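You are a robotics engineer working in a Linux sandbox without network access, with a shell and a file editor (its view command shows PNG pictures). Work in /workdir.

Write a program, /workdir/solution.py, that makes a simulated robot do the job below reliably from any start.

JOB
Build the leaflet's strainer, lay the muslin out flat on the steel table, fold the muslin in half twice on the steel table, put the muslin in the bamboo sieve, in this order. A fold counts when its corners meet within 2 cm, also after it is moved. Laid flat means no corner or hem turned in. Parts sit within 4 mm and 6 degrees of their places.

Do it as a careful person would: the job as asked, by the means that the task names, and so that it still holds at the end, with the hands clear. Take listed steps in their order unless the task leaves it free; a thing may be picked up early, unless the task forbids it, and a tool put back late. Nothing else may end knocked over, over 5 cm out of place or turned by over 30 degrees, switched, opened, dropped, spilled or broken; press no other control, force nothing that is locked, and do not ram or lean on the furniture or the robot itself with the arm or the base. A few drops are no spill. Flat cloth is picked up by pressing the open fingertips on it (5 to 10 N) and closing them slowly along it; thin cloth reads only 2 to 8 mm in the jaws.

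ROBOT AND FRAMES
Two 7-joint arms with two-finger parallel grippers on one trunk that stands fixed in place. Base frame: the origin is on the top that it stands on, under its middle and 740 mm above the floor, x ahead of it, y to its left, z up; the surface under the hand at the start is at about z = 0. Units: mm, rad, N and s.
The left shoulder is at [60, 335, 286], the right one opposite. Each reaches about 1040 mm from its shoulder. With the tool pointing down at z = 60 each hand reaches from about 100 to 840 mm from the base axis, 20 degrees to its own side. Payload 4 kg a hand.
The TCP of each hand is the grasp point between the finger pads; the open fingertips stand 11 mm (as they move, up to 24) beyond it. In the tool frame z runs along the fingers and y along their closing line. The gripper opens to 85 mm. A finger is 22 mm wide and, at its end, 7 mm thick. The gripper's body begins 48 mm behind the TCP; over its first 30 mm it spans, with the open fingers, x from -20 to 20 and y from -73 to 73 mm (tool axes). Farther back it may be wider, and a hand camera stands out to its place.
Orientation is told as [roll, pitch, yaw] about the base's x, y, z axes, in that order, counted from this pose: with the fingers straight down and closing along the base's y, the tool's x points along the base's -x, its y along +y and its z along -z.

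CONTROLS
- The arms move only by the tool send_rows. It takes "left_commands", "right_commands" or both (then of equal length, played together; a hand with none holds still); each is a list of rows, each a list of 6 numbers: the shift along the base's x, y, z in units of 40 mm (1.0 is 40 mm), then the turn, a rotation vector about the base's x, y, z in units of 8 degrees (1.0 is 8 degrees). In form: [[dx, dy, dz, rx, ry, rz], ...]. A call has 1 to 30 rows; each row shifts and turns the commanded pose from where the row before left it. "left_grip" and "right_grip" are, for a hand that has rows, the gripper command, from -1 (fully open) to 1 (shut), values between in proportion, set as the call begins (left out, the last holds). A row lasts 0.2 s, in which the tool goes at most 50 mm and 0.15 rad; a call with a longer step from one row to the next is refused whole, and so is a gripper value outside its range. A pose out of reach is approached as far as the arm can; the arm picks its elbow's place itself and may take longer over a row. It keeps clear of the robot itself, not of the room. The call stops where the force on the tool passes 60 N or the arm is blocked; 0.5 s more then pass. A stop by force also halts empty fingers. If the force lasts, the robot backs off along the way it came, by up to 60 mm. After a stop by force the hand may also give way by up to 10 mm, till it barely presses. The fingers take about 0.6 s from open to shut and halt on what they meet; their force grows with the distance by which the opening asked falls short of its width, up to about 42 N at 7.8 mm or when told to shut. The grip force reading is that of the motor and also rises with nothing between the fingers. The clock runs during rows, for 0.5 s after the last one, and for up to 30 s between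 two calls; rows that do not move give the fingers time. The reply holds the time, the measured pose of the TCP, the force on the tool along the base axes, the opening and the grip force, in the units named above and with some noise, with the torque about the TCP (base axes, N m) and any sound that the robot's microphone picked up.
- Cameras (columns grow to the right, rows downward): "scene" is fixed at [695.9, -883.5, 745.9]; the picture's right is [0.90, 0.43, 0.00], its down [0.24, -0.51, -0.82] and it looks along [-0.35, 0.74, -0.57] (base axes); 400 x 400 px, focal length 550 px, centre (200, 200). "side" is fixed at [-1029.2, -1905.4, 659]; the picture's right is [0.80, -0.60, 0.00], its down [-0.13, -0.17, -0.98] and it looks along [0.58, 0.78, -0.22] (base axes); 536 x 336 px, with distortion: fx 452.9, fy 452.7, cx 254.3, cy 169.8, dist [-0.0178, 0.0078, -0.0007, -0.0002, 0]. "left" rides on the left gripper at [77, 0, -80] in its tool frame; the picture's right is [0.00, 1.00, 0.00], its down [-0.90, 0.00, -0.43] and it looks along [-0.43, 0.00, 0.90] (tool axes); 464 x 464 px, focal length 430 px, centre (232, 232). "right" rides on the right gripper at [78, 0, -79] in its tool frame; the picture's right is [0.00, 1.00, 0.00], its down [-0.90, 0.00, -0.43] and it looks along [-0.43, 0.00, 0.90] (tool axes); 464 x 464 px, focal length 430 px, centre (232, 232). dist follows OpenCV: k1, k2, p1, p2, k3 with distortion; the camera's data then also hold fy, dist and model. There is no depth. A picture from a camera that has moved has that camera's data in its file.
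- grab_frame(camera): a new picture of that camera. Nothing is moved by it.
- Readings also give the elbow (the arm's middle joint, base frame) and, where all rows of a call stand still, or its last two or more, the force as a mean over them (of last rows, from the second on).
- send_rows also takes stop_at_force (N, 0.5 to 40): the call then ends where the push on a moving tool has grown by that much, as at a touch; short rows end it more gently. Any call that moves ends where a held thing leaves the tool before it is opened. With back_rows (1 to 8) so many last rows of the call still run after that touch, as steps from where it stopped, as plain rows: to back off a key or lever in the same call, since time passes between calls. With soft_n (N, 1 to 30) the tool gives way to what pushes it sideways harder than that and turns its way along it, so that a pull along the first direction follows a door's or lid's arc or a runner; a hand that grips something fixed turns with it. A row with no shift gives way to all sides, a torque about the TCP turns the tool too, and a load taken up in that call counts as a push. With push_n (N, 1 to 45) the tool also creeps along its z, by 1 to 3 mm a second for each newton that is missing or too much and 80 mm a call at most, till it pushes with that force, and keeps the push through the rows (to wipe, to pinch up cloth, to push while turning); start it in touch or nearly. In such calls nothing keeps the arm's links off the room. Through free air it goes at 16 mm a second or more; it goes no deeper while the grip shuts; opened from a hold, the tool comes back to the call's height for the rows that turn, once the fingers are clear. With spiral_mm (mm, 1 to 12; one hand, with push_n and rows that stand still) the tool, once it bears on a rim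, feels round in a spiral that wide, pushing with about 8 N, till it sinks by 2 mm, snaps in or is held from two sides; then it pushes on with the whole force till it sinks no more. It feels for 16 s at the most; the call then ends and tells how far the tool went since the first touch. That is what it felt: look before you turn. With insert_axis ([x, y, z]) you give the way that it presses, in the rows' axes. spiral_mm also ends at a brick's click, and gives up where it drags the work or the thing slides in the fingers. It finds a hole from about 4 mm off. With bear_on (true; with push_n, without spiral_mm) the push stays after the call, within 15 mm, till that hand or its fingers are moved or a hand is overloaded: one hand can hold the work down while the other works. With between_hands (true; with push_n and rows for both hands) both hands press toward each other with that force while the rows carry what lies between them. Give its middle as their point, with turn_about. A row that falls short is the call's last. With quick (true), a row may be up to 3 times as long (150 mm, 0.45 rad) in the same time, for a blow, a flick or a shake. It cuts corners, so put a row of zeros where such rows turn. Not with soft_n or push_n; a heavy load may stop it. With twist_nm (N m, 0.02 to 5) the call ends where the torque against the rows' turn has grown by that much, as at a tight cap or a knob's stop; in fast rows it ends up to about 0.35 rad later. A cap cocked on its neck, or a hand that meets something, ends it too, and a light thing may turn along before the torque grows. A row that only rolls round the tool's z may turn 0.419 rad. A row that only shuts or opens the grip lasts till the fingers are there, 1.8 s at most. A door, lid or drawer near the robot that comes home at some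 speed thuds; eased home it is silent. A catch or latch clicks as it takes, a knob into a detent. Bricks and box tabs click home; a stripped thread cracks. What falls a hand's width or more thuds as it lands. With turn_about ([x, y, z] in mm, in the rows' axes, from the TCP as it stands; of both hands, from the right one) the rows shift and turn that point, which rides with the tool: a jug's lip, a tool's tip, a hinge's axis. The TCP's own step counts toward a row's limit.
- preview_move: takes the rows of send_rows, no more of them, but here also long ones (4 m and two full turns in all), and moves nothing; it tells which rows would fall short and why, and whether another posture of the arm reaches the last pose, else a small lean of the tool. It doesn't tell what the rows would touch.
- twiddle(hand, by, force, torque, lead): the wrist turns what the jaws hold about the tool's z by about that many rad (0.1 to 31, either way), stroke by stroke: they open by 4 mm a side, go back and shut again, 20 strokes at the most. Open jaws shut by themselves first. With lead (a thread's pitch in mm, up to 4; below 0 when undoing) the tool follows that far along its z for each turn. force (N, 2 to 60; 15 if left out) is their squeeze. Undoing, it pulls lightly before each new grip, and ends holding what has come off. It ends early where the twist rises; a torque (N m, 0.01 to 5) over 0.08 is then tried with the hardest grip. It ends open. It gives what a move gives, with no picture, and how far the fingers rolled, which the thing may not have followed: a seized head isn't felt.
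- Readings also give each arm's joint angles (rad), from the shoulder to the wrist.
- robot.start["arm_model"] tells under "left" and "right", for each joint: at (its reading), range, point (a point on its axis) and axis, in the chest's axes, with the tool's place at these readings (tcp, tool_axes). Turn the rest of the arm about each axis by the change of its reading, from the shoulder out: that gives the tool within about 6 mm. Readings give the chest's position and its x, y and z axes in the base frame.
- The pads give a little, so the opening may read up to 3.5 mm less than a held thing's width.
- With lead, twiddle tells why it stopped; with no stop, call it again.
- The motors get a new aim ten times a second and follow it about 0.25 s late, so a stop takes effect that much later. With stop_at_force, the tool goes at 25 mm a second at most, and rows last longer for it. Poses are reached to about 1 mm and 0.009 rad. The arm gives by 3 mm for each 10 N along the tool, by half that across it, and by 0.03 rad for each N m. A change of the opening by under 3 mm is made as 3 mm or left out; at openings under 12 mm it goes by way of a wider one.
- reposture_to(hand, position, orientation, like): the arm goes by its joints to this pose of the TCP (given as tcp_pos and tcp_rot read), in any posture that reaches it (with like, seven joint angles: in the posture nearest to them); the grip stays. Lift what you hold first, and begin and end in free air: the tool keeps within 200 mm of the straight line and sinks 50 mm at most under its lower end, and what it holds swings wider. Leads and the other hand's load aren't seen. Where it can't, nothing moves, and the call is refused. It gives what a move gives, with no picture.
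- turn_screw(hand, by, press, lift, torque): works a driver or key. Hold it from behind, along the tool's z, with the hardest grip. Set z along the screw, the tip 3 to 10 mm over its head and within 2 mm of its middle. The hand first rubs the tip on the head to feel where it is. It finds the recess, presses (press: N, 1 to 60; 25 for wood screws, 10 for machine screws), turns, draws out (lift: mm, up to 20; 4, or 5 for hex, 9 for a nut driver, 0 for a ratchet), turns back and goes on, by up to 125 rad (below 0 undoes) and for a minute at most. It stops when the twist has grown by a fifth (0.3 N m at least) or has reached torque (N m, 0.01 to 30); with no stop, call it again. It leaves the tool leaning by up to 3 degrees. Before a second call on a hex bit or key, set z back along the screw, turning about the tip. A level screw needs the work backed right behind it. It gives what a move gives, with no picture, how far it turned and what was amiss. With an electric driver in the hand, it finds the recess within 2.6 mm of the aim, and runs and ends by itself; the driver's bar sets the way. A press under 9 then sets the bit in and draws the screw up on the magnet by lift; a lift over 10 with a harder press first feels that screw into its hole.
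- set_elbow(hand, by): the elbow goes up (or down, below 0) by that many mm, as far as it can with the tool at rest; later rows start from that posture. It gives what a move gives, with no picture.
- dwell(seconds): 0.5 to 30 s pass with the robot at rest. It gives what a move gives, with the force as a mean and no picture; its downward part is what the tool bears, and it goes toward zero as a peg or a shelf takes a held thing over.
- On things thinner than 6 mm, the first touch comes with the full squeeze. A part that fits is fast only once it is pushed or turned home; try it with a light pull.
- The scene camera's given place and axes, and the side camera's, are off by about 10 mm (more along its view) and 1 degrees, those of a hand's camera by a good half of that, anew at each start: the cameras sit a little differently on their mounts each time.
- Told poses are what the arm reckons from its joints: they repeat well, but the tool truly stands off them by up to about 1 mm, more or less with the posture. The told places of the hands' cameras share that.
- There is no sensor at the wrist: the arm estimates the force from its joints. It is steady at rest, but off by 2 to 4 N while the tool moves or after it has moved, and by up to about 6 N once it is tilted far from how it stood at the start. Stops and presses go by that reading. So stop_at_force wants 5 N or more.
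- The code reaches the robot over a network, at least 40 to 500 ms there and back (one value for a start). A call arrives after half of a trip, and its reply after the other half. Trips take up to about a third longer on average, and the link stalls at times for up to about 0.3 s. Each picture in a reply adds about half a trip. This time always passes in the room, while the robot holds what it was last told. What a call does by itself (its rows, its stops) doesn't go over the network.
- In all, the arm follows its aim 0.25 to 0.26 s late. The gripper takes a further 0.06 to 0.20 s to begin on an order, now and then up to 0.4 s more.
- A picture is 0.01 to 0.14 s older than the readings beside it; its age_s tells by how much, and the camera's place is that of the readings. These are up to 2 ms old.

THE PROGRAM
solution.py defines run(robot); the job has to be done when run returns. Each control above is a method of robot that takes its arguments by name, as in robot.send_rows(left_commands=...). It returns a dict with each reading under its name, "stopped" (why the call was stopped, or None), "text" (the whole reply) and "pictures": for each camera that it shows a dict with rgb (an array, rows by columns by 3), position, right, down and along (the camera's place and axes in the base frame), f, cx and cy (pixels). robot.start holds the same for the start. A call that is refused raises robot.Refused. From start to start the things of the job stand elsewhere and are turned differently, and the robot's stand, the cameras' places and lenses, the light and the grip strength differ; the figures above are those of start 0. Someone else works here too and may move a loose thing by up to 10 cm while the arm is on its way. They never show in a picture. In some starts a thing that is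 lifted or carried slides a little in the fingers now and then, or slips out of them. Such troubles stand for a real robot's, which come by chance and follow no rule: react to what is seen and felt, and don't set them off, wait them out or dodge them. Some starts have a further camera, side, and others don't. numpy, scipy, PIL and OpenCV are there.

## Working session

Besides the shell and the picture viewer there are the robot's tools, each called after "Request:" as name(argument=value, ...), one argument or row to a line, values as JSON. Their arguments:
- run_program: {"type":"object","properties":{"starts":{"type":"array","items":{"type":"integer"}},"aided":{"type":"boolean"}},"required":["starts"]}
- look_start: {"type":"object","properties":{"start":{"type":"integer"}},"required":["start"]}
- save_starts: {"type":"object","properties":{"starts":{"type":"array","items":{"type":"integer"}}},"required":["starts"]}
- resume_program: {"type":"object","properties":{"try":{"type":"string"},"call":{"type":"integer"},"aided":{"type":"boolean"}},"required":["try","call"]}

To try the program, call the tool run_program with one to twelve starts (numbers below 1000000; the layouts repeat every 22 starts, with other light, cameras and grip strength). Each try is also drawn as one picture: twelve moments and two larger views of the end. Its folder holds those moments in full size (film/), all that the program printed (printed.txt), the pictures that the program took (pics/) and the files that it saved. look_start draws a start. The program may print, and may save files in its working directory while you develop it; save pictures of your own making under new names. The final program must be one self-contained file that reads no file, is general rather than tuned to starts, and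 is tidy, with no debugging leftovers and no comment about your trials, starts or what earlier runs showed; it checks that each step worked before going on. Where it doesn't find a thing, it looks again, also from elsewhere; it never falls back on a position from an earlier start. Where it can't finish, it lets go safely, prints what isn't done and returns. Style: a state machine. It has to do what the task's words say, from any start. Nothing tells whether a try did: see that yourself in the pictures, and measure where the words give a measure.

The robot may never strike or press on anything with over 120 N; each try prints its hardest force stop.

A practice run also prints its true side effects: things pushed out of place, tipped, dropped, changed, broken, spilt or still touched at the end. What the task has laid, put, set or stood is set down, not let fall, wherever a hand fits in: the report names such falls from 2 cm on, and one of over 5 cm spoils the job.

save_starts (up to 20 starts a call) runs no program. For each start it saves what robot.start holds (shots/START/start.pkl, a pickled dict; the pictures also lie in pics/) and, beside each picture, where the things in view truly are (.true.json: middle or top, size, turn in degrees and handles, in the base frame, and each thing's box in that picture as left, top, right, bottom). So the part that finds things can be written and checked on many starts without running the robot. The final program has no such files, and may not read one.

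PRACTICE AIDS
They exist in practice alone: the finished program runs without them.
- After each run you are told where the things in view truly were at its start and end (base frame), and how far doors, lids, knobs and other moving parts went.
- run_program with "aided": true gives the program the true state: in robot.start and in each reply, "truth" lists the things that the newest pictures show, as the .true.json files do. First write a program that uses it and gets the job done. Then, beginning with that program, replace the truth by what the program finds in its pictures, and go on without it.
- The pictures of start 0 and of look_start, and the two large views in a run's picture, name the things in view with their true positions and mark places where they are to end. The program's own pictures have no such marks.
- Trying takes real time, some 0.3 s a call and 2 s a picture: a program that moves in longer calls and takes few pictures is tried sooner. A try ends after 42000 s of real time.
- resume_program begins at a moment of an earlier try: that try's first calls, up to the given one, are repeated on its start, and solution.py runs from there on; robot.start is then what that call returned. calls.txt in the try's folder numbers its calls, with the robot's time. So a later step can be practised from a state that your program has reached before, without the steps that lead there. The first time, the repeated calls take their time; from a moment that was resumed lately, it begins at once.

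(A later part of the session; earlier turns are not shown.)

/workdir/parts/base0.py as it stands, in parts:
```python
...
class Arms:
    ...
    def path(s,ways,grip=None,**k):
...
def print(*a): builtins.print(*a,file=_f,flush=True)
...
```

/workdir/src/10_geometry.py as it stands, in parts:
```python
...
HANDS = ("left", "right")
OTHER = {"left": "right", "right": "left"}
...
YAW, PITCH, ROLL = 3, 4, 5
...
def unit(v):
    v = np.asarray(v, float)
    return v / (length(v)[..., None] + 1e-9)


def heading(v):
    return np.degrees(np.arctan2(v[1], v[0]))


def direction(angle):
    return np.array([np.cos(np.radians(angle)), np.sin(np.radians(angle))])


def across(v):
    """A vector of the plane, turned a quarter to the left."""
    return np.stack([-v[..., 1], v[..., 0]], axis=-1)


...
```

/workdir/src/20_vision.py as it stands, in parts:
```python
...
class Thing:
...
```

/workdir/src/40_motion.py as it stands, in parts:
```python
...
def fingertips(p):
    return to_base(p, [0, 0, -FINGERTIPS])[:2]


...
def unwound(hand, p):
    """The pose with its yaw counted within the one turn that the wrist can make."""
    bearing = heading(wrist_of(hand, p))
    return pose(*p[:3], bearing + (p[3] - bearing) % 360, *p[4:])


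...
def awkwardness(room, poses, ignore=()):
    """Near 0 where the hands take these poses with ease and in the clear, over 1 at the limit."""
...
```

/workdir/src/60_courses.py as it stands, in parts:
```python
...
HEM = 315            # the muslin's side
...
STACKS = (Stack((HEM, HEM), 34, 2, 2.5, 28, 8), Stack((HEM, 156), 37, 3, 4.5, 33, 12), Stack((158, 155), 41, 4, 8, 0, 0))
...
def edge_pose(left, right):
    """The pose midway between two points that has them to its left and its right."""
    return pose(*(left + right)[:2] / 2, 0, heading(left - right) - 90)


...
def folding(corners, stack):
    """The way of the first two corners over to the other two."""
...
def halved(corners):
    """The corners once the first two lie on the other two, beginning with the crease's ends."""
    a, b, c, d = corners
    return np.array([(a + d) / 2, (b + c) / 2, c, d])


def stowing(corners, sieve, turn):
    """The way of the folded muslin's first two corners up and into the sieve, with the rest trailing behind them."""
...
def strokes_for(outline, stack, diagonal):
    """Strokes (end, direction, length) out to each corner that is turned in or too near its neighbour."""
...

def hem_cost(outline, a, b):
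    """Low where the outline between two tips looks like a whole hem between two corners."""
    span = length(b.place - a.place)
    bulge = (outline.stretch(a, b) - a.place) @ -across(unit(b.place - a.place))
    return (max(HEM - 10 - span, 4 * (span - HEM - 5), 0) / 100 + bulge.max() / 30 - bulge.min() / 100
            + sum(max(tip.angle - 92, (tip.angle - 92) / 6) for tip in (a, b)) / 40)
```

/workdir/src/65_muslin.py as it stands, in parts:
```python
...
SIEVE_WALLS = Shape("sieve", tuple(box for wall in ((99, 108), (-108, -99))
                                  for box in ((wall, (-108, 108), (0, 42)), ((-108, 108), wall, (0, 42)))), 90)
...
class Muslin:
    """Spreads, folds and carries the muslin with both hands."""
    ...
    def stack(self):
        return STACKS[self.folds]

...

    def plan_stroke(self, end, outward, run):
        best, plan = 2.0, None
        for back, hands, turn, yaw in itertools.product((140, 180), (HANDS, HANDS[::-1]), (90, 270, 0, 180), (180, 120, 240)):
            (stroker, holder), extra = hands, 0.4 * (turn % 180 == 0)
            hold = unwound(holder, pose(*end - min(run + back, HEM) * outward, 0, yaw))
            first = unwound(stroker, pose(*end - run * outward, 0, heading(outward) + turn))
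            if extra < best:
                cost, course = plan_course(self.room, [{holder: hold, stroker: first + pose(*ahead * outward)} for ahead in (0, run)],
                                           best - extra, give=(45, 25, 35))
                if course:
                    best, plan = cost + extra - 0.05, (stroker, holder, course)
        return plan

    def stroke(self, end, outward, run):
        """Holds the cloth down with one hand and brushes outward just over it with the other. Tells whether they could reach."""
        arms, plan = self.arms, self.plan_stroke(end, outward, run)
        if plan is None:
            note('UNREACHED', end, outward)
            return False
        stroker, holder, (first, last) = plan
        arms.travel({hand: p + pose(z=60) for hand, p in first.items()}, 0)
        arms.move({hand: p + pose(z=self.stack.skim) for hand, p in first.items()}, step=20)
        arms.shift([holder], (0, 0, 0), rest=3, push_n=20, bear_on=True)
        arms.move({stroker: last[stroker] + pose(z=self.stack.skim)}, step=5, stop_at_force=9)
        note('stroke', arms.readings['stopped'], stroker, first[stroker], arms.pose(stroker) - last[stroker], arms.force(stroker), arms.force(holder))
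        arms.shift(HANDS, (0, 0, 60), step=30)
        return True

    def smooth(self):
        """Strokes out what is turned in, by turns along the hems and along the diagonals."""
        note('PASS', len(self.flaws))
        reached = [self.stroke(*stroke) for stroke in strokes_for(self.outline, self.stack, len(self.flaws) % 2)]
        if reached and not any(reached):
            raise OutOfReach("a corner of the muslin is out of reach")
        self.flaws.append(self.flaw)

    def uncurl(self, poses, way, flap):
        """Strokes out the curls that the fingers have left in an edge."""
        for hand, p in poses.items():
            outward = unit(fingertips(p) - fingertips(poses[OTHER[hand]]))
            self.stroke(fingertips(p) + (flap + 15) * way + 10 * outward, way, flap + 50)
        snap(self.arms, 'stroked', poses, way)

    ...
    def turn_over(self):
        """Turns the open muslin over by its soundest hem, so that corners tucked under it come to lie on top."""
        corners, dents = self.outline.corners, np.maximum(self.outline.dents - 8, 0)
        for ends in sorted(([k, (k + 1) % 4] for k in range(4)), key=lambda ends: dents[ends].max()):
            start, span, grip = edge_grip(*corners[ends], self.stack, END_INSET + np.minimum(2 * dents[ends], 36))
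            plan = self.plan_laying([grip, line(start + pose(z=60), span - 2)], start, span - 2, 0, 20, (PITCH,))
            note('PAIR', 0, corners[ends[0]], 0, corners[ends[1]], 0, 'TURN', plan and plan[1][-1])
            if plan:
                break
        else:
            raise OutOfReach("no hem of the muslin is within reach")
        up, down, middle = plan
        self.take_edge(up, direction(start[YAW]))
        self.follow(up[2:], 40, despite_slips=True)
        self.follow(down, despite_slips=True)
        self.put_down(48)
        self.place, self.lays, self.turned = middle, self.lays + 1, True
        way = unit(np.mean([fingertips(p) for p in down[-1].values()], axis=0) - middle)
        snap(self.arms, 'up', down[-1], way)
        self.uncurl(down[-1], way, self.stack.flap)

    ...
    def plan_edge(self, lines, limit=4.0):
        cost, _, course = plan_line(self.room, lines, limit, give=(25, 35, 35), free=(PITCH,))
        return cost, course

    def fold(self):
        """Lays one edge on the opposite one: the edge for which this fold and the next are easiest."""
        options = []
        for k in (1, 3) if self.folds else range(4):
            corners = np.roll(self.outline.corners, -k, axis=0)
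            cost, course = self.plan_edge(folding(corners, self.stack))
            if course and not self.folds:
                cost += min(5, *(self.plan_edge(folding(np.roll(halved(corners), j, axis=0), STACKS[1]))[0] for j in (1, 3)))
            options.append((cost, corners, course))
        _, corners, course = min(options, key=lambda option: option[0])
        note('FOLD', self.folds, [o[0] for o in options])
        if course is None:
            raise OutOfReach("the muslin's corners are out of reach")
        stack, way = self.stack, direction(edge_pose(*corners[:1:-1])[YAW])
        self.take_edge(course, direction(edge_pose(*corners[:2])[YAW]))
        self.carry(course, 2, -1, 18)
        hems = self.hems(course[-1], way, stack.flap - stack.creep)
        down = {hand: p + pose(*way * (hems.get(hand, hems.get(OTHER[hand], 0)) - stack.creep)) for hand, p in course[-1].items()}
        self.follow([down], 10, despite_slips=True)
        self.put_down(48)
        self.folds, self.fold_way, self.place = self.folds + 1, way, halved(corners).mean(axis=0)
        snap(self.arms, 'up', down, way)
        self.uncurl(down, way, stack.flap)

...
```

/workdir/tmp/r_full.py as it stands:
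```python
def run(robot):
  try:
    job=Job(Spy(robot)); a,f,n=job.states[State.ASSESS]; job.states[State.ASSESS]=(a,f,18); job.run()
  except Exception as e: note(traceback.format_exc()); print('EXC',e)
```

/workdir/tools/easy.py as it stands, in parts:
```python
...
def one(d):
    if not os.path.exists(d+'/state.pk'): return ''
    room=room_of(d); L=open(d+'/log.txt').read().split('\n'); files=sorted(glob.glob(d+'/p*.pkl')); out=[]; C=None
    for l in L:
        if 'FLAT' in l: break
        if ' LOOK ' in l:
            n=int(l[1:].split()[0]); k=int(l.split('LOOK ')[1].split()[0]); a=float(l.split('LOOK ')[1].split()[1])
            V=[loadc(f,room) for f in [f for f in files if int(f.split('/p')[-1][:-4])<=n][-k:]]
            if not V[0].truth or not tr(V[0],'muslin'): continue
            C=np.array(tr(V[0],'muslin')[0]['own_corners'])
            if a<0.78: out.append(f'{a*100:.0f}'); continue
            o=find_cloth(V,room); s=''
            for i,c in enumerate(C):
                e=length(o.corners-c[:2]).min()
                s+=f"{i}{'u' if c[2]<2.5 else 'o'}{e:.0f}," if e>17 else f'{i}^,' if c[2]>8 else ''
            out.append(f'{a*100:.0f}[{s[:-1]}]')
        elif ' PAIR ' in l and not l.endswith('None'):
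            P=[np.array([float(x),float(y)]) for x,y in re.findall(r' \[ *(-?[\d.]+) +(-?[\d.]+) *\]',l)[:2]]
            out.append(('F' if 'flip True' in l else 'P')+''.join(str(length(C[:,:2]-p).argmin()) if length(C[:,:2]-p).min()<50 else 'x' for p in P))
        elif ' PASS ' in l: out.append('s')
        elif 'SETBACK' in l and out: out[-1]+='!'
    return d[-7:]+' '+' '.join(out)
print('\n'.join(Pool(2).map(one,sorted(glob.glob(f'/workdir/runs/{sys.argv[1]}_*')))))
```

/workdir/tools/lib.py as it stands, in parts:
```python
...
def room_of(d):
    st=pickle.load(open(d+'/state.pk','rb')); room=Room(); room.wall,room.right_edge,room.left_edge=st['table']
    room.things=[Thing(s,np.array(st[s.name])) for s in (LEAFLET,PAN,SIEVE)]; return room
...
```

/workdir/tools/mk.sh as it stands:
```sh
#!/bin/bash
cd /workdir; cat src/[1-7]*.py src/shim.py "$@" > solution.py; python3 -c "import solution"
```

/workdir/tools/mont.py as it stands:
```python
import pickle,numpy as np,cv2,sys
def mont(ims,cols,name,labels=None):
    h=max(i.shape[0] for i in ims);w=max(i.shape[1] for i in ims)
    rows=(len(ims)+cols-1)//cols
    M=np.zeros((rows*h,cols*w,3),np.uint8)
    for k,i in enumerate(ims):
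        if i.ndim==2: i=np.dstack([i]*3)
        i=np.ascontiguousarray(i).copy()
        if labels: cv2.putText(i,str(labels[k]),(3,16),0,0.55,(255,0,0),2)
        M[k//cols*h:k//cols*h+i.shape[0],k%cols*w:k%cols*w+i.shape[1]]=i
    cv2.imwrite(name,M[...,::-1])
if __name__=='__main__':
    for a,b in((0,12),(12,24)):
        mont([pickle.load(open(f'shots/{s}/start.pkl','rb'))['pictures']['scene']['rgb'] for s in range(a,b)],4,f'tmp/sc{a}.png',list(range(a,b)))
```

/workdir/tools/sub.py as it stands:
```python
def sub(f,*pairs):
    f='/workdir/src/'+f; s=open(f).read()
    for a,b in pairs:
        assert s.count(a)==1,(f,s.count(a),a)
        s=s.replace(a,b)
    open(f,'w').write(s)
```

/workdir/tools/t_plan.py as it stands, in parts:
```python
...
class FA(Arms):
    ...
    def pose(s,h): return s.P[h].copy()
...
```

```bash
cd /workdir; cat > tmp/e.py <<'E'
exec(open('/workdir/tools/sub.py').read())
sub('60_courses.py',('''def hem_cost(''','''def holds_for(corners, start, outward):
    """The two best places for holding the cloth with these corners down against a stroke from this start."""
    places = (start - back * outward + side * aside * across(outward)
              for aside in (0, 60, 100) for back in (140, 180, 110, 85, 65) for side in (1, -1)[:1 + bool(aside)]
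              if np.hypot(back, aside) > 115)
    return [place for place in places if cv2.pointPolygonTest(np.float32(corners), place.tolist(), True) > 15][:2]


def hem_cost('''))
sub('65_muslin.py',('''    def plan_stroke(self, end, outward, run):
        best, plan = 2.0, None
        for back, hands, turn, yaw in itertools.product((140, 180), (HANDS, HANDS[::-1]), (90, 270, 0, 180), (180, 120, 240)):
            (stroker, holder), extra = hands, 0.4 * (turn % 180 == 0)
            hold = unwound(holder, pose(*end - min(run + back, HEM) * outward, 0, yaw))
''','''    def plan_stroke(self, corners, end, outward, run):
        best, plan = 2.0, None
        for place, (stroker, holder), turn, yaw in itertools.product(holds_for(corners, end - run * outward, outward),
                                                                     (HANDS, HANDS[::-1]), (90, 270, 0, 180), (180, 120, 240)):
            hold, extra = unwound(holder, pose(*place, 0, yaw)), 0.4 * (turn % 180 == 0)
'''),
('''    def stroke(self, end, outward, run):''','''    def stroke(self, corners, end, outward, run):'''),
('''self.plan_stroke(end, outward, run)''','''self.plan_stroke(corners, end, outward, run)'''),
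('''        reached = [self.stroke(*stroke) for stroke in strokes_for(self.outline, self.stack, len(self.flaws) % 2)]
''','''        strokes = strokes_for(self.outline, self.stack, len(self.flaws) % 2)
        reached = [self.stroke(self.outline.corners, *stroke) for stroke in strokes]
'''),
('''    def uncurl(self, poses, way, flap):''','''    def uncurl(self, corners, poses, way, flap):'''),
('''self.stroke(fingertips(p) + (flap''','''self.stroke(corners, fingertips(p) + (flap'''),
('''        self.uncurl(down[-1], way, self.stack.flap)''','''        self.uncurl(middle + HEM / 2 ** 0.5 * direction(heading(way) + np.arange(45, 360, 90)).T, down[-1], way, self.stack.flap)'''),
('''        self.uncurl(down, way, stack.flap)''','''        self.uncurl(halved(corners), down, way, stack.flap)'''))
E
python3 tmp/e.py; cat tools/t_plan.py | head -50; cat tools/lib.py; sed -i "s/('F' if 'flip True' in l else 'P')/('F' if 'flip True' in l else 'T' if 'TURN' in l else 'P')/" tools/easy.py
```

```text
exec(open('/workdir/tools/lib.py').read())
import json
class FA(Arms):
    def __init__(s,room): s.room=room; s.P=dict(PARKED)
    def pose(s,h): return s.P[h].copy()
    def opening(s,h): return 32
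def layout(s):
    T=[]
    for f in glob.glob(f'shots/{s}/pics/*.true.json'):
        j=json.load(open(f)); T+=j if isinstance(j,list) else j['things']
    U={(t['name'],tuple(t['centre'])):t for t in T if 'centre' in t}
    g=lambda n:[t for k,t in U.items() if k[0]==n]
    room=Room(); S=Strainer(FA(room),room)
    th=lambda sh,t:Thing(sh,pose(*t['centre'][:2],0,t['yaw']))
    S.pan=th(PAN,g('blue syrup pan')[0]); L=g('strainer leaflet')[0]; y=L['yaw']+90
    S.leaflet=Thing(LEAFLET,pose(*(np.array(L['centre'][:2])-96.5*direction(y)),0,y,26)); room.wall=S.pan.pose[0]+390
    room.left_edge=S.pan.pose[1]+765; room.right_edge=S.pan.pose[1]-135
    S.parts={BATTEN:[th(BATTEN,t) for t in g('sieve batten')],SIEVE:[th(SIEVE,t) for t in g('bamboo sieve')]}; S.update_room()
    return S
if __name__=='__main__':
  for L in LOOKOUTS+MORE_LOOKOUTS: print([round(strain(h,lookout(*w)),2) for h,w in zip(HANDS,L)])
  for s in range(22):
    S=layout(s); A=S.arms; out=[]
    for h,m in zip(HANDS,(S.parts[SIEVE][0],S.pan)):
        A.P[h]=lookout(*LOOKOUTS[1][h=='right'])
        for turn,d in ((-80, 340), (0, 440), (80, 340)):
            v=A.viewpoint(h,at_height(m.pose,m.shape.size[2]),d,180+SIDE[h]*turn+np.arange(-30,31,15),(0,12,25,35)); out.append('%d/%d/%.1f/%d'%(v[3],v[4],strain(h,v),len(A.route(h,A.P[h],v)))); A.P[h]=v
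    A.P=dict(PARKED)
    P=min([[(p,S.plan(p,q)) for p,q in zip(S.parts[BATTEN],o)] for o in itertools.permutations(SEATS[BATTEN])],key=lambda x:sum(a[1][0] for a in x))
    P+=[(p,S.plan(p,SEATS[SIEVE][0])) for p in S.parts[SIEVE]]
    for p,(c,h,hold,seat) in P:
        g=unwound(h,placed(p.pose,hold)); e=unwound(h,placed(placed(S.pan.pose,seat),hold))+pose(z=50); u=g.copy(); u[2]=e[2]; t=time.time()
        try: A.route(h,PARKED[h],g+pose(z=75)); r=A.route(h,u,e,balls_of(p,g),[p]); out.append('| %s %s %.1fs'%(h[0],r[1][:4].astype(int) if len(r)>1 else '-',time.time()-t))
        except Setback: out.append(f'| FAIL {h} {u} {e}')
    print(s,*out)
import glob,pickle,sys,time
sys.path.insert(0,'/workdir/tools')
from mont import mont
for f in sorted(glob.glob('/workdir/src/[1-8]*.py')): exec(compile(open(f).read(),f,'exec'))
np.set_printoptions(precision=1,suppress=True,linewidth=200)
def load(f,mounts):
    r=pickle.load(open(f,'rb')); h,p=list(r['pictures'].items())[0]; a=r['arms']
    v=View(p,h,mounts[h],r.get('casts',{}).get(h)); rr=np.degrees(a[h+'_tcp_rot']); q=pose(*a[h+'_tcp_pos'],*rr[::-1])
    for b in finger_boxes(a[h+'_gripper_width']): v.hide(to_base(q,box_corners(b)))
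    v.truth=r.get('truth'); v.arms=a
    return v
def draw(v,things,sc=1):
    im=cv2.resize(v.rgb.astype(np.uint8),None,fx=sc,fy=sc,interpolation=cv2.INTER_CUBIC)
    m=cv2.resize(v.clear,im.shape[1::-1])==0; im[m]=im[m]//2+np.array([0,60,0],np.uint8)
    for t in things:
        P,_=outline_points(t,v)
        for p in v.project(to_base(t.pose,P)): cv2.circle(im,tuple(int(x) for x in np.clip((p+.5)*sc,-1e4,1e4)),0 if sc<1.5 else 1,(0,255,0),-1)
    return im
def loadp(f):
    r=pickle.load(open(f,'rb')); return load(f,r['mounts'])
def tr(v,name): return [t for t in v.truth if name in t['name'] and 'centre' in t]
def room_of(d):
    st=pickle.load(open(d+'/state.pk','rb')); room=Room(); room.wall,room.right_edge,room.left_edge=st['table']
    room.things=[Thing(s,np.array(st[s.name])) for s in (LEAFLET,PAN,SIEVE)]; return room
def loadc(f,room):
    v=loadp(f); a=v.arms; o=OTHER[v.hand]; q=pose(*a[o+'_tcp_pos'],*np.degrees(a[o+'_tcp_rot'])[::-1])
    for *c,r in hand_balls(q,a[o+'_gripper_width']): v.hide(c+box_corners([(-r,r)]*3)@v.told_axes.T)
    return v
def ortho(views,o,c=None,half=260,cell=1.6):
    c=np.round(o.middle if c is None else c); G=Grid(tuple(c-half),tuple(c+half),cell)
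    ms=[(sample(v.balanced,v.project(at_height(G.points,2))),v.from_above(v.warmth,G,2)[1]) for v in views]
    im=ms[0][0]*0.5
    for a,s in ms[::-1]: im[s]=a[s]
    im=np.clip(im,0,255).astype(np.uint8); P=lambda p:tuple(np.round(G.pixel(p)).astype(int).tolist())
    if o is not None:
        for p in o.points[::2]: cv2.circle(im,P(p),0,(0,255,0),-1)
        for p in o.hidden: cv2.circle(im,P(p),1,(255,128,0),-1)
        for t in o.tips: cv2.line(im,P(t.place),P(t.place+t.outward*(170-t.angle)/3),(255,255,0),1)
    for t in tr(views[0],'muslin') if views[0].truth else []:
        for i,q in enumerate(t.get('own_corners',[])): cv2.circle(im,P(q),4,[(255,0,0),(0,200,0),(0,0,255),(255,0,255)][i],1)
    return im[::-1,::-1].copy()
```

```bash
cd /workdir; cat > tools/t_fold.py <<'E'
exec(open('/workdir/tools/lib.py').read())
import os
from multiprocessing import Pool
def note(*a): pass
def one(d):
    room=room_of(d); M=Muslin(None,room); out=[]
    for cost,ang,mid in sorted(M.lanes)[:7:3]:
        C=mid+HEM/2**.5*direction(ang+np.arange(45,360,90)).T; s=f'{ang} {mid}:'; t=time.time()
        for f in (0,1):
            opts=[]
            for k in (1,3) if f else range(4):
                c=np.roll(C,-k,axis=0); cost,course=M.plan_edge(folding(c,STACKS[f]))
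                if course and not f: cost+=min(5,*(M.plan_edge(folding(np.roll(halved(c),j,axis=0),STACKS[1]))[0] for j in (1,3)))
                opts.append((cost,c,course))
            cost,c,course=min(opts,key=lambda o:o[0]); s+=f' F{cost:.1f}'
            if course is None: break
            way=direction(edge_pose(*c[:1:-1])[YAW]); C=halved(c); P=course[-1]; flap=STACKS[f].flap
            for h,p in P.items():
                o=unit(fingertips(p)-fingertips(P[OTHER[h]])); end=fingertips(p)+(flap+15)*way+10*o
                pl=M.plan_stroke(C,end,way,flap+50); s+=' s' +(f'{awkwardness(room,pl[2][0]):.1f}' if pl else 'X%d'%len(holds_for(C,end-(flap+50)*way,way)))
        else:
            old=room.things; sv=old[2]; room.things=old[:2]+[Thing(SIEVE_WALLS,sv.pose)]
            s+=' W%.1f'%min(M.plan_edge(stowing(C,sv.pose,t_))[0] for t_ in range(0,360,90)); room.things=old
        out.append(s+f' {time.time()-t:.0f}s')
    return d[-7:]+' '+' | '.join(out)
print('\n'.join(Pool(2).map(one,[d for d in sorted(glob.glob(f'/workdir/runs/{sys.argv[1]}_*')) if os.path.exists(d+'/state.pk')])))
E
time python3 tools/t_fold.py 038
```

```text
start35 0 [320 -40]: F4.3 s0.0 s0.3 F3.8 s0.0 s0.0 W0.7 13s | 90 [320 -40]: F4.3 s0.0 s0.3 F3.8 s0.0 s0.0 W0.7 17s | 165 [350 220]: F2.4 sX1 sX1 F1.0 s0.2 sX1 Winf 12s
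start36 60 [340 180]: F1.1 s0.0 s0.0 F0.9 s0.0 s0.0 W0.9 15s | 150 [340 180]: F1.1 s0.0 s0.0 F0.9 s0.0 s0.0 W0.9 16s | 45 [320 140]: F0.7 s0.0 s0.0 F0.5 s0.0 s0.1 W1.7 15s
start37 315 [320 130]: F0.7 s0.1 s0.0 F0.6 s0.0 s0.1 W1.7 12s | 240 [350 140]: F0.9 s0.0 s0.0 F0.7 s0.0 s0.0 W1.0 16s | 135 [330 130]: F0.9 s0.0 s0.0 F0.8 s0.0 s0.1 W1.7 17s
start38 60 [350 170]: F1.2 s0.0 s0.0 F1.0 s0.0 s0.0 W1.0 17s | 225 [330 130]: F0.9 s0.0 s0.0 F0.8 s0.0 s0.1 W1.7 15s | 150 [340 190]: F1.4 s0.0 s0.0 F0.7 s0.0 s0.0 W1.7 14s
start39 240 [330 180]: F1.1 s0.0 s0.0 F0.8 s0.0 s0.0 W1.0 13s | 150 [330 180]: F1.1 s0.0 s0.0 F0.8 s0.0 s0.0 W1.0 15s | 135 [300 140]: F0.8 s0.0 s0.1 F0.6 s0.0 s0.1 W1.6 14s
start40 225 [310 130]: F0.7 s0.0 s0.1 F0.6 s0.0 s0.1 W1.7 17s | 240 [340 140]: F0.9 s0.0 s0.0 F0.6 s0.0 s0.0 W1.2 17s | 45 [320 130]: F0.7 s0.1 s0.1 F0.6 s0.0 s0.1 W1.8 16s
start41 240 [320 180]: F1.0 s0.0 s0.0 F0.6 s0.0 s0.0 W1.1 15s | 150 [320 180]: F1.0 s0.0 s0.0 F0.6 s0.0 s0.0 W1.1 15s | 45 [300 160]: F0.7 s0.0 s0.0 F0.5 s0.0 s0.1 W1.7 16s
start42 225 [250 140]: F3.1 s0.0 s0.2 F1.6 s0.5 s0.1 W2.1 17s | 90 [240 -20]: F2.1 s0.2 s0.1 F1.2 s0.0 s0.1 W2.3 16s | 150 [280 160]: F2.2 s0.0 s0.2 F1.8 s0.2 s0.1 W1.9 22s
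start43 240 [330 180]: F1.7 s0.0 s0.0 F0.7 s0.0 s0.0 W1.6 15s | 150 [330 180]: F1.7 s0.0 s0.0 F0.7 s0.0 s0.0 W1.6 15s | 345 [350 210]: F1.3 s0.1 s0.0 F0.8 s0.0 s0.0 W0.9 16s
start44 315 [330 130]: F0.9 s0.0 s0.0 F0.7 s0.0 s0.1 W1.7 15s | 330 [350 140]: F0.9 s0.0 s0.0 F0.7 s0.0 s0.0 W1.2 19s | 135 [320 130]: F0.7 s0.1 s0.0 F0.6 s0.0 s0.1 W1.7 16s
start45 180 [250  20]: F3.6 s0.0 s0.1 F2.1 s0.2 s0.0 W0.9 15s | 0 [250  20]: F3.6 s0.0 s0.1 F2.1 s0.2 s0.0 W0.9 16s | 105 [240  20]: F7.2 s0.1 s0.2 F3.9 s0.1 s0.1 W2.0 16s
start47 240 [320 180]: F1.0 s0.0 s0.0 F0.6 s0.0 s0.0 W1.5 15s | 150 [320 180]: F1.0 s0.0 s0.0 F0.6 s0.0 s0.0 W1.5 15s | 135 [290 150]: F0.8 s0.0 s0.0 F0.7 s0.0 s0.1 W1.7 19s
real	4m55.692s
user	9m31.653s
sys	0m0.642s
```

```bash
cd /workdir; sed -i 's/(a,f,18)/(a,f,22)/' tmp/r_full.py; tools/mk.sh tmp/r_full.py
```

```text
(no output)
```

Request:
run_program(
  starts=[46,48,49,50,51,52,53,54,55,56,57,58],
  aided=true,
)

```text
start 46: the program ran to its end; ended at 665 s after 289 calls; force stops 0; side effects: none; picture: runs/042_start46/film.png
truly, at the start (base frame, mm): sieve batten middle [411.0, 174.0, 13.0], turned -99.0 degrees; sieve batten middle [571.0, 226.0, 13.0], turned -63.0 degrees; bamboo sieve middle [206.0, 151.0, 21.0], turned -90.0 degrees; muslin middle [327.0, -89.0, 14.0], its own corners [[438.0, -74.0, 1.0], [353.0, -16.0, 1.0], [257.0, -122.0, 2.0], [345.0, -202.0, 2.0]], 23% lying open; steel table top [320.0, -54.0, 0.0], turned 90.0 degrees; bamboo sieve top [206.0, 151.0, 4.0], turned 90.0 degrees; strainer leaflet middle [595.0, -177.0, 133.0], turned -95.0 degrees; light switch rocker middle [734.0, 150.0, 453.0], turned to 7.0 degrees (shut -7.0, open 7.0); blue syrup pan middle [340.0, -370.0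, 38.0], turned 0.0 degrees
truly, at the end (base frame, mm): sieve batten middle [341.0, -425.0, 79.0], turned -180.0 degrees; sieve batten middle [340.0, -316.0, 79.0], turned 0.0 degrees; bamboo sieve middle [341.0, -372.0, 104.0], turned -90.0 degrees; muslin middle [339.0, -371.0, 92.0], its own corners [[413.0, -301.0, 89.0], [394.0, -296.0, 113.0], [415.0, -304.0, 92.0], [403.0, -309.0, 96.0]], 24% lying open; steel table top [320.0, -54.0, 0.0], turned 90.0 degrees; bamboo sieve top [341.0, -372.0, 87.0], turned -180.0 degrees; blue syrup pan middle [340.0, -370.0, 38.0], turned 0.0 degrees; strainer leaflet middle [595.0, -177.0, 133.0], turned -95.0 degrees
truly, parts that move: light switch rocker turns from -7 (shut) to 7 (open) degrees: 7 at the start, 7 to 7 on the way, 7 at the end
STOW: the folded muslin is out of reach
Done.

start 48: the program ran to its end; ended at 729 s after 345 calls; force stops 0; side effects: none; picture: runs/042_start48/film.png
truly, at the start (base frame, mm): sieve batten middle [460.0, 294.0, 13.0], turned -87.0 degrees; sieve batten middle [596.0, 264.0, 13.0], turned -66.0 degrees; bamboo sieve middle [284.0, 243.0, 21.0], turned 165.0 degrees; muslin middle [324.0, -47.0, 14.0], its own corners [[443.0, -45.0, 1.0], [369.0, 4.0, 1.0], [231.0, -73.0, 1.0], [270.0, -164.0, 1.0]], 26% lying open; steel table top [320.0, -4.0, 0.0], turned 90.0 degrees; bamboo sieve top [284.0, 243.0, 4.0], turned -15.0 degrees; strainer leaflet middle [591.0, -132.0, 133.0], turned -88.0 degrees; light switch rocker middle [734.0, 200.0, 453.0], turned to 7.0 degrees (shut -7.0, open 7.0); blue syrup pan middle [340.0, -320.0, 38.0], turned 0.0 degrees
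truly, at the end (base frame, mm): sieve batten middle [341.0, -375.0, 79.0], turned 0.0 degrees; sieve batten middle [340.0, -266.0, 79.0], turned 0.0 degrees; bamboo sieve middle [290.0, 262.0, 21.0], turned 166.0 degrees; muslin middle [324.0, -47.0, 14.0], its own corners [[443.0, -45.0, 1.0], [369.0, 4.0, 1.0], [231.0, -73.0, 1.0], [270.0, -164.0, 1.0]], 26% lying open; steel table top [320.0, -4.0, 0.0], turned 90.0 degrees; bamboo sieve top [290.0, 262.0, 4.0], turned -14.0 degrees; blue syrup pan middle [340.0, -320.0, 38.0], turned 0.0 degrees; light switch rocker middle [734.0, 200.0, 453.0], turned to 7.0 degrees (shut -7.0, open 7.0); strainer leaflet middle [591.0, -132.0, 133.0], turned -88.0 degrees
truly, parts that move: light switch rocker turns from -7 (shut) to 7 (open) degrees: 7 at the start, 7 to 7 on the way, 7 at the end
ADD_BATTEN: the batten is not between the fingers
ADD_SIEVE: the pan or the held sieve is not where it was
ADD_SIEVE: the pan or the held sieve is not where it was
ADD_SIEVE: the pan or the held sieve is not where it was
ADD_SIEVE: stopped in row 5 (right hand): the held thing left the tool; the commanded pose is now the measured one
ADD_SIEVE: the pan or the held sieve is not where it was
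ADD_SIEVE: the pan or the held sieve is not where it was
ADD_SIEVE: the pan or the held sieve is not where it was
ADD_SIEVE: the pan or the held sieve is not where it was
Not done: building the strainer, laying the muslin out flat, folding the muslin twice, putting the muslin in the sieve.

start 49: the program ran to its end; ended at 951 s after 396 calls; force stops 0; side effects: none; picture: runs/042_start49/film.png
truly, at the start (base frame, mm): sieve batten middle [433.0, 271.0, 13.0], turned -93.0 degrees; sieve batten middle [573.0, 263.0, 13.0], turned -107.0 degrees; bamboo sieve middle [277.0, 225.0, 21.0], turned 8.0 degrees; muslin middle [345.0, -60.0, 15.0], its own corners [[461.0, -95.0, 3.0], [402.0, -29.0, 1.0], [254.0, -65.0, 1.0], [276.0, -157.0, 1.0]], 25% lying open; steel table top [320.0, -4.0, 0.0], turned 90.0 degrees; bamboo sieve top [277.0, 225.0, 4.0], turned -172.0 degrees; strainer leaflet middle [576.0, -129.0, 133.0], turned -91.0 degrees; light switch rocker middle [735.0, 200.0, 453.0], turned to 7.0 degrees (shut -7.0, open 7.0); blue syrup pan middle [340.0, -320.0, 38.0], turned 0.0 degrees
truly, at the end (base frame, mm): sieve batten middle [341.0, -375.0, 79.0], turned 0.0 degrees; sieve batten middle [340.0, -265.0, 79.0], turned -180.0 degrees; bamboo sieve middle [340.0, -319.0, 104.0], turned 0.0 degrees; muslin middle [338.0, -318.0, 91.0], its own corners [[418.0, -266.0, 97.0], [396.0, -225.0, 88.0], [413.0, -253.0, 88.0], [396.0, -240.0, 93.0]], 25% lying open; steel table top [320.0, -4.0, 0.0], turned 90.0 degrees; bamboo sieve top [340.0, -319.0, 87.0], turned -180.0 degrees; blue syrup pan middle [340.0, -320.0, 38.0], turned 0.0 degrees; light switch rocker middle [735.0, 200.0, 453.0], turned to 7.0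 degrees (shut -7.0, open 7.0); strainer leaflet middle [576.0, -129.0, 133.0], turned -91.0 degrees
truly, parts that move: light switch rocker turns from -7 (shut) to 7 (open) degrees: 7 at the start, 7 to 7 on the way, 7 at the end
SMOOTH: a corner of the muslin is out of reach
SMOOTH: a corner of the muslin is out of reach
SMOOTH: a corner of the muslin is out of reach
SMOOTH: a corner of the muslin is out of reach
SMOOTH: a corner of the muslin is out of reach
SMOOTH: a corner of the muslin is out of reach
SMOOTH: a corner of the muslin is out of reach
SMOOTH: a corner of the muslin is out of reach
SMOOTH: a corner of the muslin is out of reach
Done.

start 50: the program ran to its end; ended at 1421 s after 553 calls; force stops 0; side effects: none; picture: runs/042_start50/film.png
truly, at the start (base frame, mm): sieve batten middle [459.0, 272.0, 13.0], turned -90.0 degrees; sieve batten middle [621.0, 278.0, 13.0], turned -93.0 degrees; bamboo sieve middle [248.0, 205.0, 21.0], turned 9.0 degrees; muslin middle [382.0, -44.0, 13.0], its own corners [[496.0, -64.0, 1.0], [445.0, 15.0, 2.0], [317.0, -115.0, 1.0], [361.0, -145.0, 1.0]], 23% lying open; steel table top [320.0, -4.0, 0.0], turned 90.0 degrees; bamboo sieve top [248.0, 205.0, 4.0], turned -171.0 degrees; light switch rocker middle [734.0, 200.0, 453.0], turned to 7.0 degrees (shut -7.0, open 7.0); strainer leaflet middle [612.0, -137.0, 133.0], turned -88.0 degrees; blue syrup pan middle [340.0, -320.0, 38.0], turned 0.0 degrees
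truly, at the end (base frame, mm): sieve batten middle [340.0, -374.0, 79.0], turned 0.0 degrees; sieve batten middle [341.0, -264.0, 79.0], turned -180.0 degrees; bamboo sieve middle [341.0, -319.0, 104.0], turned 0.0 degrees; muslin middle [343.0, -318.0, 92.0], its own corners [[271.0, -256.0, 100.0], [290.0, -266.0, 97.0], [268.0, -237.0, 104.0], [267.0, -251.0, 101.0]], 25% lying open; steel table top [320.0, -4.0, 0.0], turned 90.0 degrees; bamboo sieve top [341.0, -319.0, 87.0], turned -180.0 degrees; blue syrup pan middle [340.0, -320.0, 38.0], turned 0.0 degrees; light switch rocker middle [734.0, 200.0, 453.0], turned to 7.0 degrees (shut -7.0, open 7.0); strainer leaflet middle [612.0, -137.0, 133.0], turned -88.0 degrees
truly, parts that move: light switch rocker turns from -7 (shut) to 7 (open) degrees: 7 at the start, 7 to 7 on the way, 7 at the end
ADD_BATTEN: the batten is not between the fingers
ADD_SIEVE: stopped in row 4 (right hand): the held thing left the tool; the commanded pose is now the measured one
Done.

start 51: the program ran to its end; ended at 553 s after 239 calls; force stops 0; side effects: none; picture: runs/042_start51/film.png
truly, at the start (base frame, mm): sieve batten middle [474.0, 302.0, 13.0], turned -90.0 degrees; sieve batten middle [592.0, 279.0, 13.0], turned 89.0 degrees; bamboo sieve middle [295.0, 264.0, 21.0], turned 170.0 degrees; muslin middle [302.0, -28.0, 11.0], its own corners [[416.0, -55.0, 1.0], [367.0, 20.0, 2.0], [212.0, -26.0, 1.0], [192.0, -158.0, 1.0]], 30% lying open; steel table top [320.0, -4.0, 0.0], turned 90.0 degrees; bamboo sieve top [295.0, 264.0, 4.0], turned -10.0 degrees; strainer leaflet middle [593.0, -94.0, 133.0], turned -91.0 degrees; light switch rocker middle [735.0, 200.0,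 453.0], turned to 7.0 degrees (shut -7.0, open 7.0); blue syrup pan middle [340.0, -320.0, 38.0], turned 0.0 degrees
truly, at the end (base frame, mm): sieve batten middle [339.0, -374.0, 79.0], turned 0.0 degrees; sieve batten middle [340.0, -264.0, 79.0], turned 0.0 degrees; bamboo sieve middle [340.0, -319.0, 104.0], turned -180.0 degrees; muslin middle [336.0, -338.0, 95.0], its own corners [[274.0, -309.0, 102.0], [283.0, -319.0, 101.0], [279.0, -253.0, 88.0], [268.0, -252.0, 94.0]], 25% lying open; steel table top [320.0, -4.0, 0.0], turned 90.0 degrees; bamboo sieve top [340.0, -319.0, 87.0], turned -180.0 degrees; blue syrup pan middle [340.0, -320.0, 38.0], turned 0.0 degrees; light switch rocker middle [735.0, 200.0, 453.0], turned to 7.0 degrees (shut -7.0, open 7.0)
truly, parts that move: light switch rocker turns from -7 (shut) to 7 (open) degrees: 7 at the start, 7 to 7 on the way, 7 at the end
Done.

start 52: the program ran to its end; ended at 931 s after 364 calls; force stops 0; side effects: none; picture: runs/042_start52/film.png
truly, at the start (base frame, mm): sieve batten middle [455.0, 307.0, 13.0], turned -90.0 degrees; sieve batten middle [605.0, 271.0, 13.0], turned -72.0 degrees; bamboo sieve middle [269.0, 246.0, 21.0], turned 28.0 degrees; muslin middle [327.0, -68.0, 15.0], its own corners [[445.0, -82.0, 1.0], [393.0, -8.0, 1.0], [276.0, -82.0, 4.0], [253.0, -160.0, 1.0]], 24% lying open; steel table top [320.0, -4.0, 0.0], turned 90.0 degrees; bamboo sieve top [269.0, 246.0, 4.0], turned -152.0 degrees; strainer leaflet middle [608.0, -121.0, 133.0], turned -95.0 degrees; light switch rocker middle [734.0, 200.0, 453.0], turned to 7.0 degrees (shut -7.0, open 7.0); blue syrup pan middle [340.0, -320.0, 38.0], turned 0.0 degrees
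truly, at the end (base frame, mm): sieve batten middle [340.0, -375.0, 79.0], turned 0.0 degrees; sieve batten middle [340.0, -265.0, 79.0], turned 0.0 degrees; bamboo sieve middle [341.0, -320.0, 104.0], turned 0.0 degrees; muslin middle [342.0, -317.0, 90.0], its own corners [[422.0, -371.0, 107.0], [411.0, -381.0, 94.0], [406.0, -406.0, 92.0], [416.0, -397.0, 90.0]], 26% lying open; steel table top [320.0, -4.0, 0.0], turned 90.0 degrees; bamboo sieve top [341.0, -320.0, 87.0], turned 180.0 degrees; blue syrup pan middle [340.0, -320.0, 38.0], turned 0.0 degrees; light switch rocker middle [734.0, 200.0, 453.0], turned to 7.0 degrees (shut -7.0, open 7.0); strainer leaflet middle [608.0, -121.0, 133.0], turned -95.0 degrees
truly, parts that move: light switch rocker turns from -7 (shut) to 7 (open) degrees: 7 at the start, 7 to 7 on the way, 7 at the end
ADD_BATTEN: stopped in row 5 (right hand): the held thing left the tool; the commanded pose is now the measured one
ADD_BATTEN: stopped in row 5 (right hand): the held thing left the tool; the commanded pose is now the measured one
Done.

start 53: the program ran to its end; ended at 1373 s after 604 calls; force stops 0; side effects: none; picture: runs/042_start53/film.png
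truly, at the start (base frame, mm): sieve batten middle [465.0, 250.0, 13.0], turned -90.0 degrees; sieve batten middle [602.0, 236.0, 13.0], turned 137.0 degrees; bamboo sieve middle [283.0, 208.0, 21.0], turned 72.0 degrees; muslin middle [299.0, -77.0, 16.0], its own corners [[401.0, -110.0, 1.0], [358.0, -21.0, 2.0], [204.0, -40.0, 4.0], [217.0, -161.0, 1.0]], 21% lying open; steel table top [320.0, -54.0, 0.0], turned 90.0 degrees; bamboo sieve top [283.0, 208.0, 4.0], turned -108.0 degrees; strainer leaflet middle [620.0, -113.0, 133.0], turned -93.0 degrees; blue syrup pan middle [340.0, -370.0, 38.0], turned 0.0 degrees; light switch rocker middle [734.0, 150.0, 453.0], turned to 7.0 degrees (shut -7.0, open 7.0)
truly, at the end (base frame, mm): sieve batten middle [341.0, -425.0, 79.0], turned 0.0 degrees; sieve batten middle [340.0, -315.0, 79.0], turned 180.0 degrees; bamboo sieve middle [340.0, -369.0, 104.0], turned 90.0 degrees; muslin middle [374.0, -85.0, 3.0], its own corners [[512.0, 61.0, 4.0], [487.0, -179.0, 9.0], [237.0, -236.0, 10.0], [213.0, 63.0, 1.0]], 88% lying open; steel table top [320.0, -54.0, 0.0], turned 90.0 degrees; bamboo sieve top [340.0, -369.0, 87.0], turned 180.0 degrees; blue syrup pan middle [340.0, -370.0, 38.0], turned 0.0 degrees; light switch rocker middle [734.0, 150.0, 453.0], turned to 7.0 degrees (shut -7.0, open 7.0)
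truly, parts that move: light switch rocker turns from -7 (shut) to 7 (open) degrees: 7 at the start, 7 to 7 on the way, 7 at the end
INSPECT: the pan is not where it was
ADD_SIEVE: the fingers met something above the sieve
INSPECT: the pan is not where it was
Not done: folding the muslin twice, putting the muslin in the sieve.

start 54: the program ran to its end; ended at 1438 s after 558 calls; force stops 0; side effects: none; picture: runs/042_start54/film.png
truly, at the start (base frame, mm): sieve batten middle [448.0, 312.0, 13.0], turned -98.0 degrees; sieve batten middle [594.0, 312.0, 13.0], turned -66.0 degrees; bamboo sieve middle [244.0, 220.0, 21.0], turned 95.0 degrees; muslin middle [380.0, -42.0, 16.0], its own corners [[486.0, -92.0, 1.0], [465.0, 6.0, 2.0], [295.0, -72.0, 1.0], [322.0, -144.0, 1.0]], 24% lying open; steel table top [320.0, -4.0, 0.0], turned 90.0 degrees; bamboo sieve top [244.0, 220.0, 4.0], turned -85.0 degrees; strainer leaflet middle [600.0, -118.0, 133.0], turned -83.0 degrees; light switch rocker middle [735.0, 200.0, 453.0], turned to 7.0 degrees (shut -7.0, open 7.0); blue syrup pan middle [340.0, -320.0, 38.0], turned 0.0 degrees
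truly, at the end (base frame, mm): sieve batten middle [340.0, -375.0, 79.0], turned 0.0 degrees; sieve batten middle [340.0, -265.0, 79.0], turned 0.0 degrees; bamboo sieve middle [341.0, -320.0, 104.0], turned 90.0 degrees; muslin middle [340.0, -313.0, 93.0], its own corners [[397.0, -228.0, 88.0], [397.0, -240.0, 98.0], [420.0, -249.0, 94.0], [410.0, -222.0, 88.0]], 26% lying open; steel table top [320.0, -4.0, 0.0], turned 90.0 degrees; bamboo sieve top [341.0, -320.0, 87.0], turned 180.0 degrees; blue syrup pan middle [340.0, -320.0, 38.0], turned 0.0 degrees; light switch rocker middle [735.0, 200.0, 453.0], turned to 7.0 degrees (shut -7.0, open 7.0); strainer leaflet middle [600.0, -118.0, 133.0], turned -83.0 degrees
truly, parts that move: light switch rocker turns from -7 (shut) to 7 (open) degrees: 7 at the start, 7 to 7 on the way, 7 at the end
Done.

start 55: the program ran to its end; ended at 701 s after 293 calls; force stops 0; side effects: none; picture: runs/042_start55/film.png
truly, at the start (base frame, mm): sieve batten middle [460.0, 290.0, 13.0], turned -88.0 degrees; sieve batten middle [575.0, 210.0, 13.0], turned -91.0 degrees; bamboo sieve middle [311.0, 260.0, 21.0], turned 3.0 degrees; muslin middle [349.0, 15.0, 15.0], its own corners [[467.0, -4.0, 4.0], [419.0, 71.0, 1.0], [286.0, -18.0, 1.0], [314.0, -83.0, 3.0]], 24% lying open; steel table top [320.0, -4.0, 0.0], turned 90.0 degrees; bamboo sieve top [311.0, 260.0, 4.0], turned -177.0 degrees; strainer leaflet middle [605.0, -160.0, 133.0], turned -92.0 degrees; light switch rocker middle [735.0, 200.0, 453.0], turned to 7.0 degrees (shut -7.0, open 7.0); blue syrup pan middle [340.0, -320.0, 38.0], turned 0.0 degrees
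truly, at the end (base frame, mm): sieve batten middle [341.0, -265.0, 79.0], turned 0.0 degrees; sieve batten middle [341.0, -376.0, 79.0], turned 0.0 degrees; bamboo sieve middle [339.0, -319.0, 104.0], turned 0.0 degrees; muslin middle [345.0, -315.0, 91.0], its own corners [[421.0, -245.0, 101.0], [429.0, -247.0, 99.0], [416.0, -239.0, 88.0], [412.0, -244.0, 88.0]], 26% lying open; steel table top [320.0, -4.0, 0.0], turned 90.0 degrees; bamboo sieve top [339.0, -319.0, 87.0], turned -180.0 degrees; blue syrup pan middle [340.0, -320.0, 38.0], turned 0.0 degrees; strainer leaflet middle [605.0, -160.0, 133.0], turned -92.0 degrees; light switch rocker middle [735.0, 200.0, 453.0], turned to 7.0 degrees (shut -7.0, open 7.0)
truly, parts that move: light switch rocker turns from -7 (shut) to 7 (open) degrees: 7 at the start, 7 to 7 on the way, 7 at the end
FOLD: the right hand fell short of its place
Done.

start 56: the program ran to its end; ended at 658 s after 283 calls; force stops 0; side effects: none; picture: runs/042_start56/film.png
truly, at the start (base frame, mm): sieve batten middle [495.0, 222.0, 13.0], turned -89.0 degrees; sieve batten middle [628.0, 295.0, 13.0], turned -80.0 degrees; bamboo sieve middle [269.0, 219.0, 21.0], turned -100.0 degrees; muslin middle [258.0, -27.0, 16.0], its own corners [[380.0, 12.0, 2.0], [315.0, 80.0, 2.0], [193.0, -60.0, 1.0], [263.0, -137.0, 1.0]], 27% lying open; steel table top [320.0, -4.0, 0.0], turned 90.0 degrees; bamboo sieve top [269.0, 219.0, 4.0], turned 80.0 degrees; strainer leaflet middle [602.0, -176.0, 133.0], turned -91.0 degrees; blue syrup pan middle [340.0, -320.0, 38.0], turned 0.0 degrees; light switch rocker middle [734.0, 200.0, 453.0], turned to 7.0 degrees (shut -7.0, open 7.0)
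truly, at the end (base frame, mm): sieve batten middle [339.0, -375.0, 79.0], turned 0.0 degrees; sieve batten middle [340.0, -265.0, 79.0], turned 0.0 degrees; bamboo sieve middle [340.0, -319.0, 104.0], turned -90.0 degrees; muslin middle [337.0, -315.0, 92.0], its own corners [[419.0, -378.0, 92.0], [401.0, -375.0, 88.0], [396.0, -402.0, 104.0], [422.0, -381.0, 93.0]], 26% lying open; steel table top [320.0, -4.0, 0.0], turned 90.0 degrees; bamboo sieve top [340.0, -319.0, 87.0], turned -180.0 degrees; blue syrup pan middle [340.0, -320.0, 38.0], turned 0.0 degrees; strainer leaflet middle [602.0, -176.0, 133.0], turned -91.0 degrees; light switch rocker middle [734.0, 200.0, 453.0], turned to 7.0 degrees (shut -7.0, open 7.0)
truly, parts that move: light switch rocker turns from -7 (shut) to 7 (open) degrees: 7 at the start, 7 to 7 on the way, 7 at the end
SMOOTH: a corner of the muslin is out of reach
SMOOTH: a corner of the muslin is out of reach
Done.

start 57: the program ran to its end; ended at 806 s after 319 calls; force stops 0; side effects: none; picture: runs/042_start57/film.png
truly, at the start (base frame, mm): sieve batten middle [451.0, 262.0, 13.0], turned -89.0 degrees; sieve batten middle [556.0, 225.0, 13.0], turned -65.0 degrees; bamboo sieve middle [273.0, 264.0, 21.0], turned 12.0 degrees; muslin middle [288.0, 19.0, 16.0], its own corners [[396.0, 32.0, 4.0], [325.0, 86.0, 1.0], [246.0, -22.0, 12.0], [278.0, -93.0, 1.0]], 23% lying open; steel table top [320.0, -4.0, 0.0], turned 90.0 degrees; bamboo sieve top [273.0, 264.0, 4.0], turned -168.0 degrees; light switch rocker middle [734.0, 200.0, 453.0], turned to 7.0 degrees (shut -7.0, open 7.0); strainer leaflet middle [607.0, -159.0, 133.0], turned -96.0 degrees; blue syrup pan middle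 [340.0, -320.0, 38.0], turned 0.0 degrees
truly, at the end (base frame, mm): sieve batten middle [340.0, -375.0, 79.0], turned 0.0 degrees; sieve batten middle [341.0, -265.0, 79.0], turned 0.0 degrees; bamboo sieve middle [342.0, -320.0, 104.0], turned 0.0 degrees; muslin middle [337.0, -315.0, 92.0], its own corners [[381.0, -390.0, 91.0], [407.0, -398.0, 88.0], [406.0, -393.0, 90.0], [403.0, -373.0, 104.0]], 24% lying open; steel table top [320.0, -4.0, 0.0], turned 90.0 degrees; bamboo sieve top [342.0, -320.0, 87.0], turned 180.0 degrees; blue syrup pan middle [340.0, -320.0, 38.0], turned 0.0 degrees; strainer leaflet middle [607.0, -159.0, 133.0], turned -96.0 degrees; light switch rocker middle [734.0, 200.0, 453.0], turned to 7.0 degrees (shut -7.0, open 7.0)
truly, parts that move: light switch rocker turns from -7 (shut) to 7 (open) degrees: 7 at the start, 7 to 7 on the way, 7 at the end
Done.

start 58: the program ran to its end; ended at 1155 s after 479 calls; force stops 0; side effects: none; picture: runs/042_start58/film.png
truly, at the start (base frame, mm): sieve batten middle [436.0, 286.0, 13.0], turned -112.0 degrees; sieve batten middle [594.0, 298.0, 13.0], turned 58.0 degrees; bamboo sieve middle [229.0, 214.0, 21.0], turned -89.0 degrees; muslin middle [296.0, -33.0, 15.0], its own corners [[411.0, -34.0, 1.0], [353.0, 38.0, 2.0], [229.0, -60.0, 5.0], [232.0, -128.0, 1.0]], 23% lying open; steel table top [320.0, -4.0, 0.0], turned 90.0 degrees; bamboo sieve top [229.0, 214.0, 4.0], turned 91.0 degrees; strainer leaflet middle [590.0, -178.0, 133.0], turned -91.0 degrees; blue syrup pan middle [340.0, -320.0, 38.0], turned 0.0 degrees; light switch rocker middle [735.0, 200.0, 453.0], turned to 7.0 degrees (shut -7.0, open 7.0)
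truly, at the end (base frame, mm): sieve batten middle [342.0, -375.0, 79.0], turned 0.0 degrees; sieve batten middle [341.0, -265.0, 79.0], turned 0.0 degrees; bamboo sieve middle [340.0, -320.0, 104.0], turned -90.0 degrees; muslin middle [315.0, -310.0, 97.0], its own corners [[412.0, -254.0, 103.0], [379.0, -259.0, 93.0], [296.0, -210.0, 127.0], [307.0, -228.0, 147.0]], 26% lying open; steel table top [320.0, -4.0, 0.0], turned 90.0 degrees; bamboo sieve top [340.0, -320.0, 87.0], turned -180.0 degrees; blue syrup pan middle [340.0, -320.0, 38.0], turned 0.0 degrees; strainer leaflet middle [590.0, -178.0, 133.0], turned -91.0 degrees; light switch rocker middle [735.0, 200.0, 453.0], turned to 7.0 degrees (shut -7.0, open 7.0)
truly, parts that move: light switch rocker turns from -7 (shut) to 7 (open) degrees: 7 at the start, 7 to 7 on the way, 7 at the end
ADD_BATTEN: the batten is not between the fingers
Done.
```

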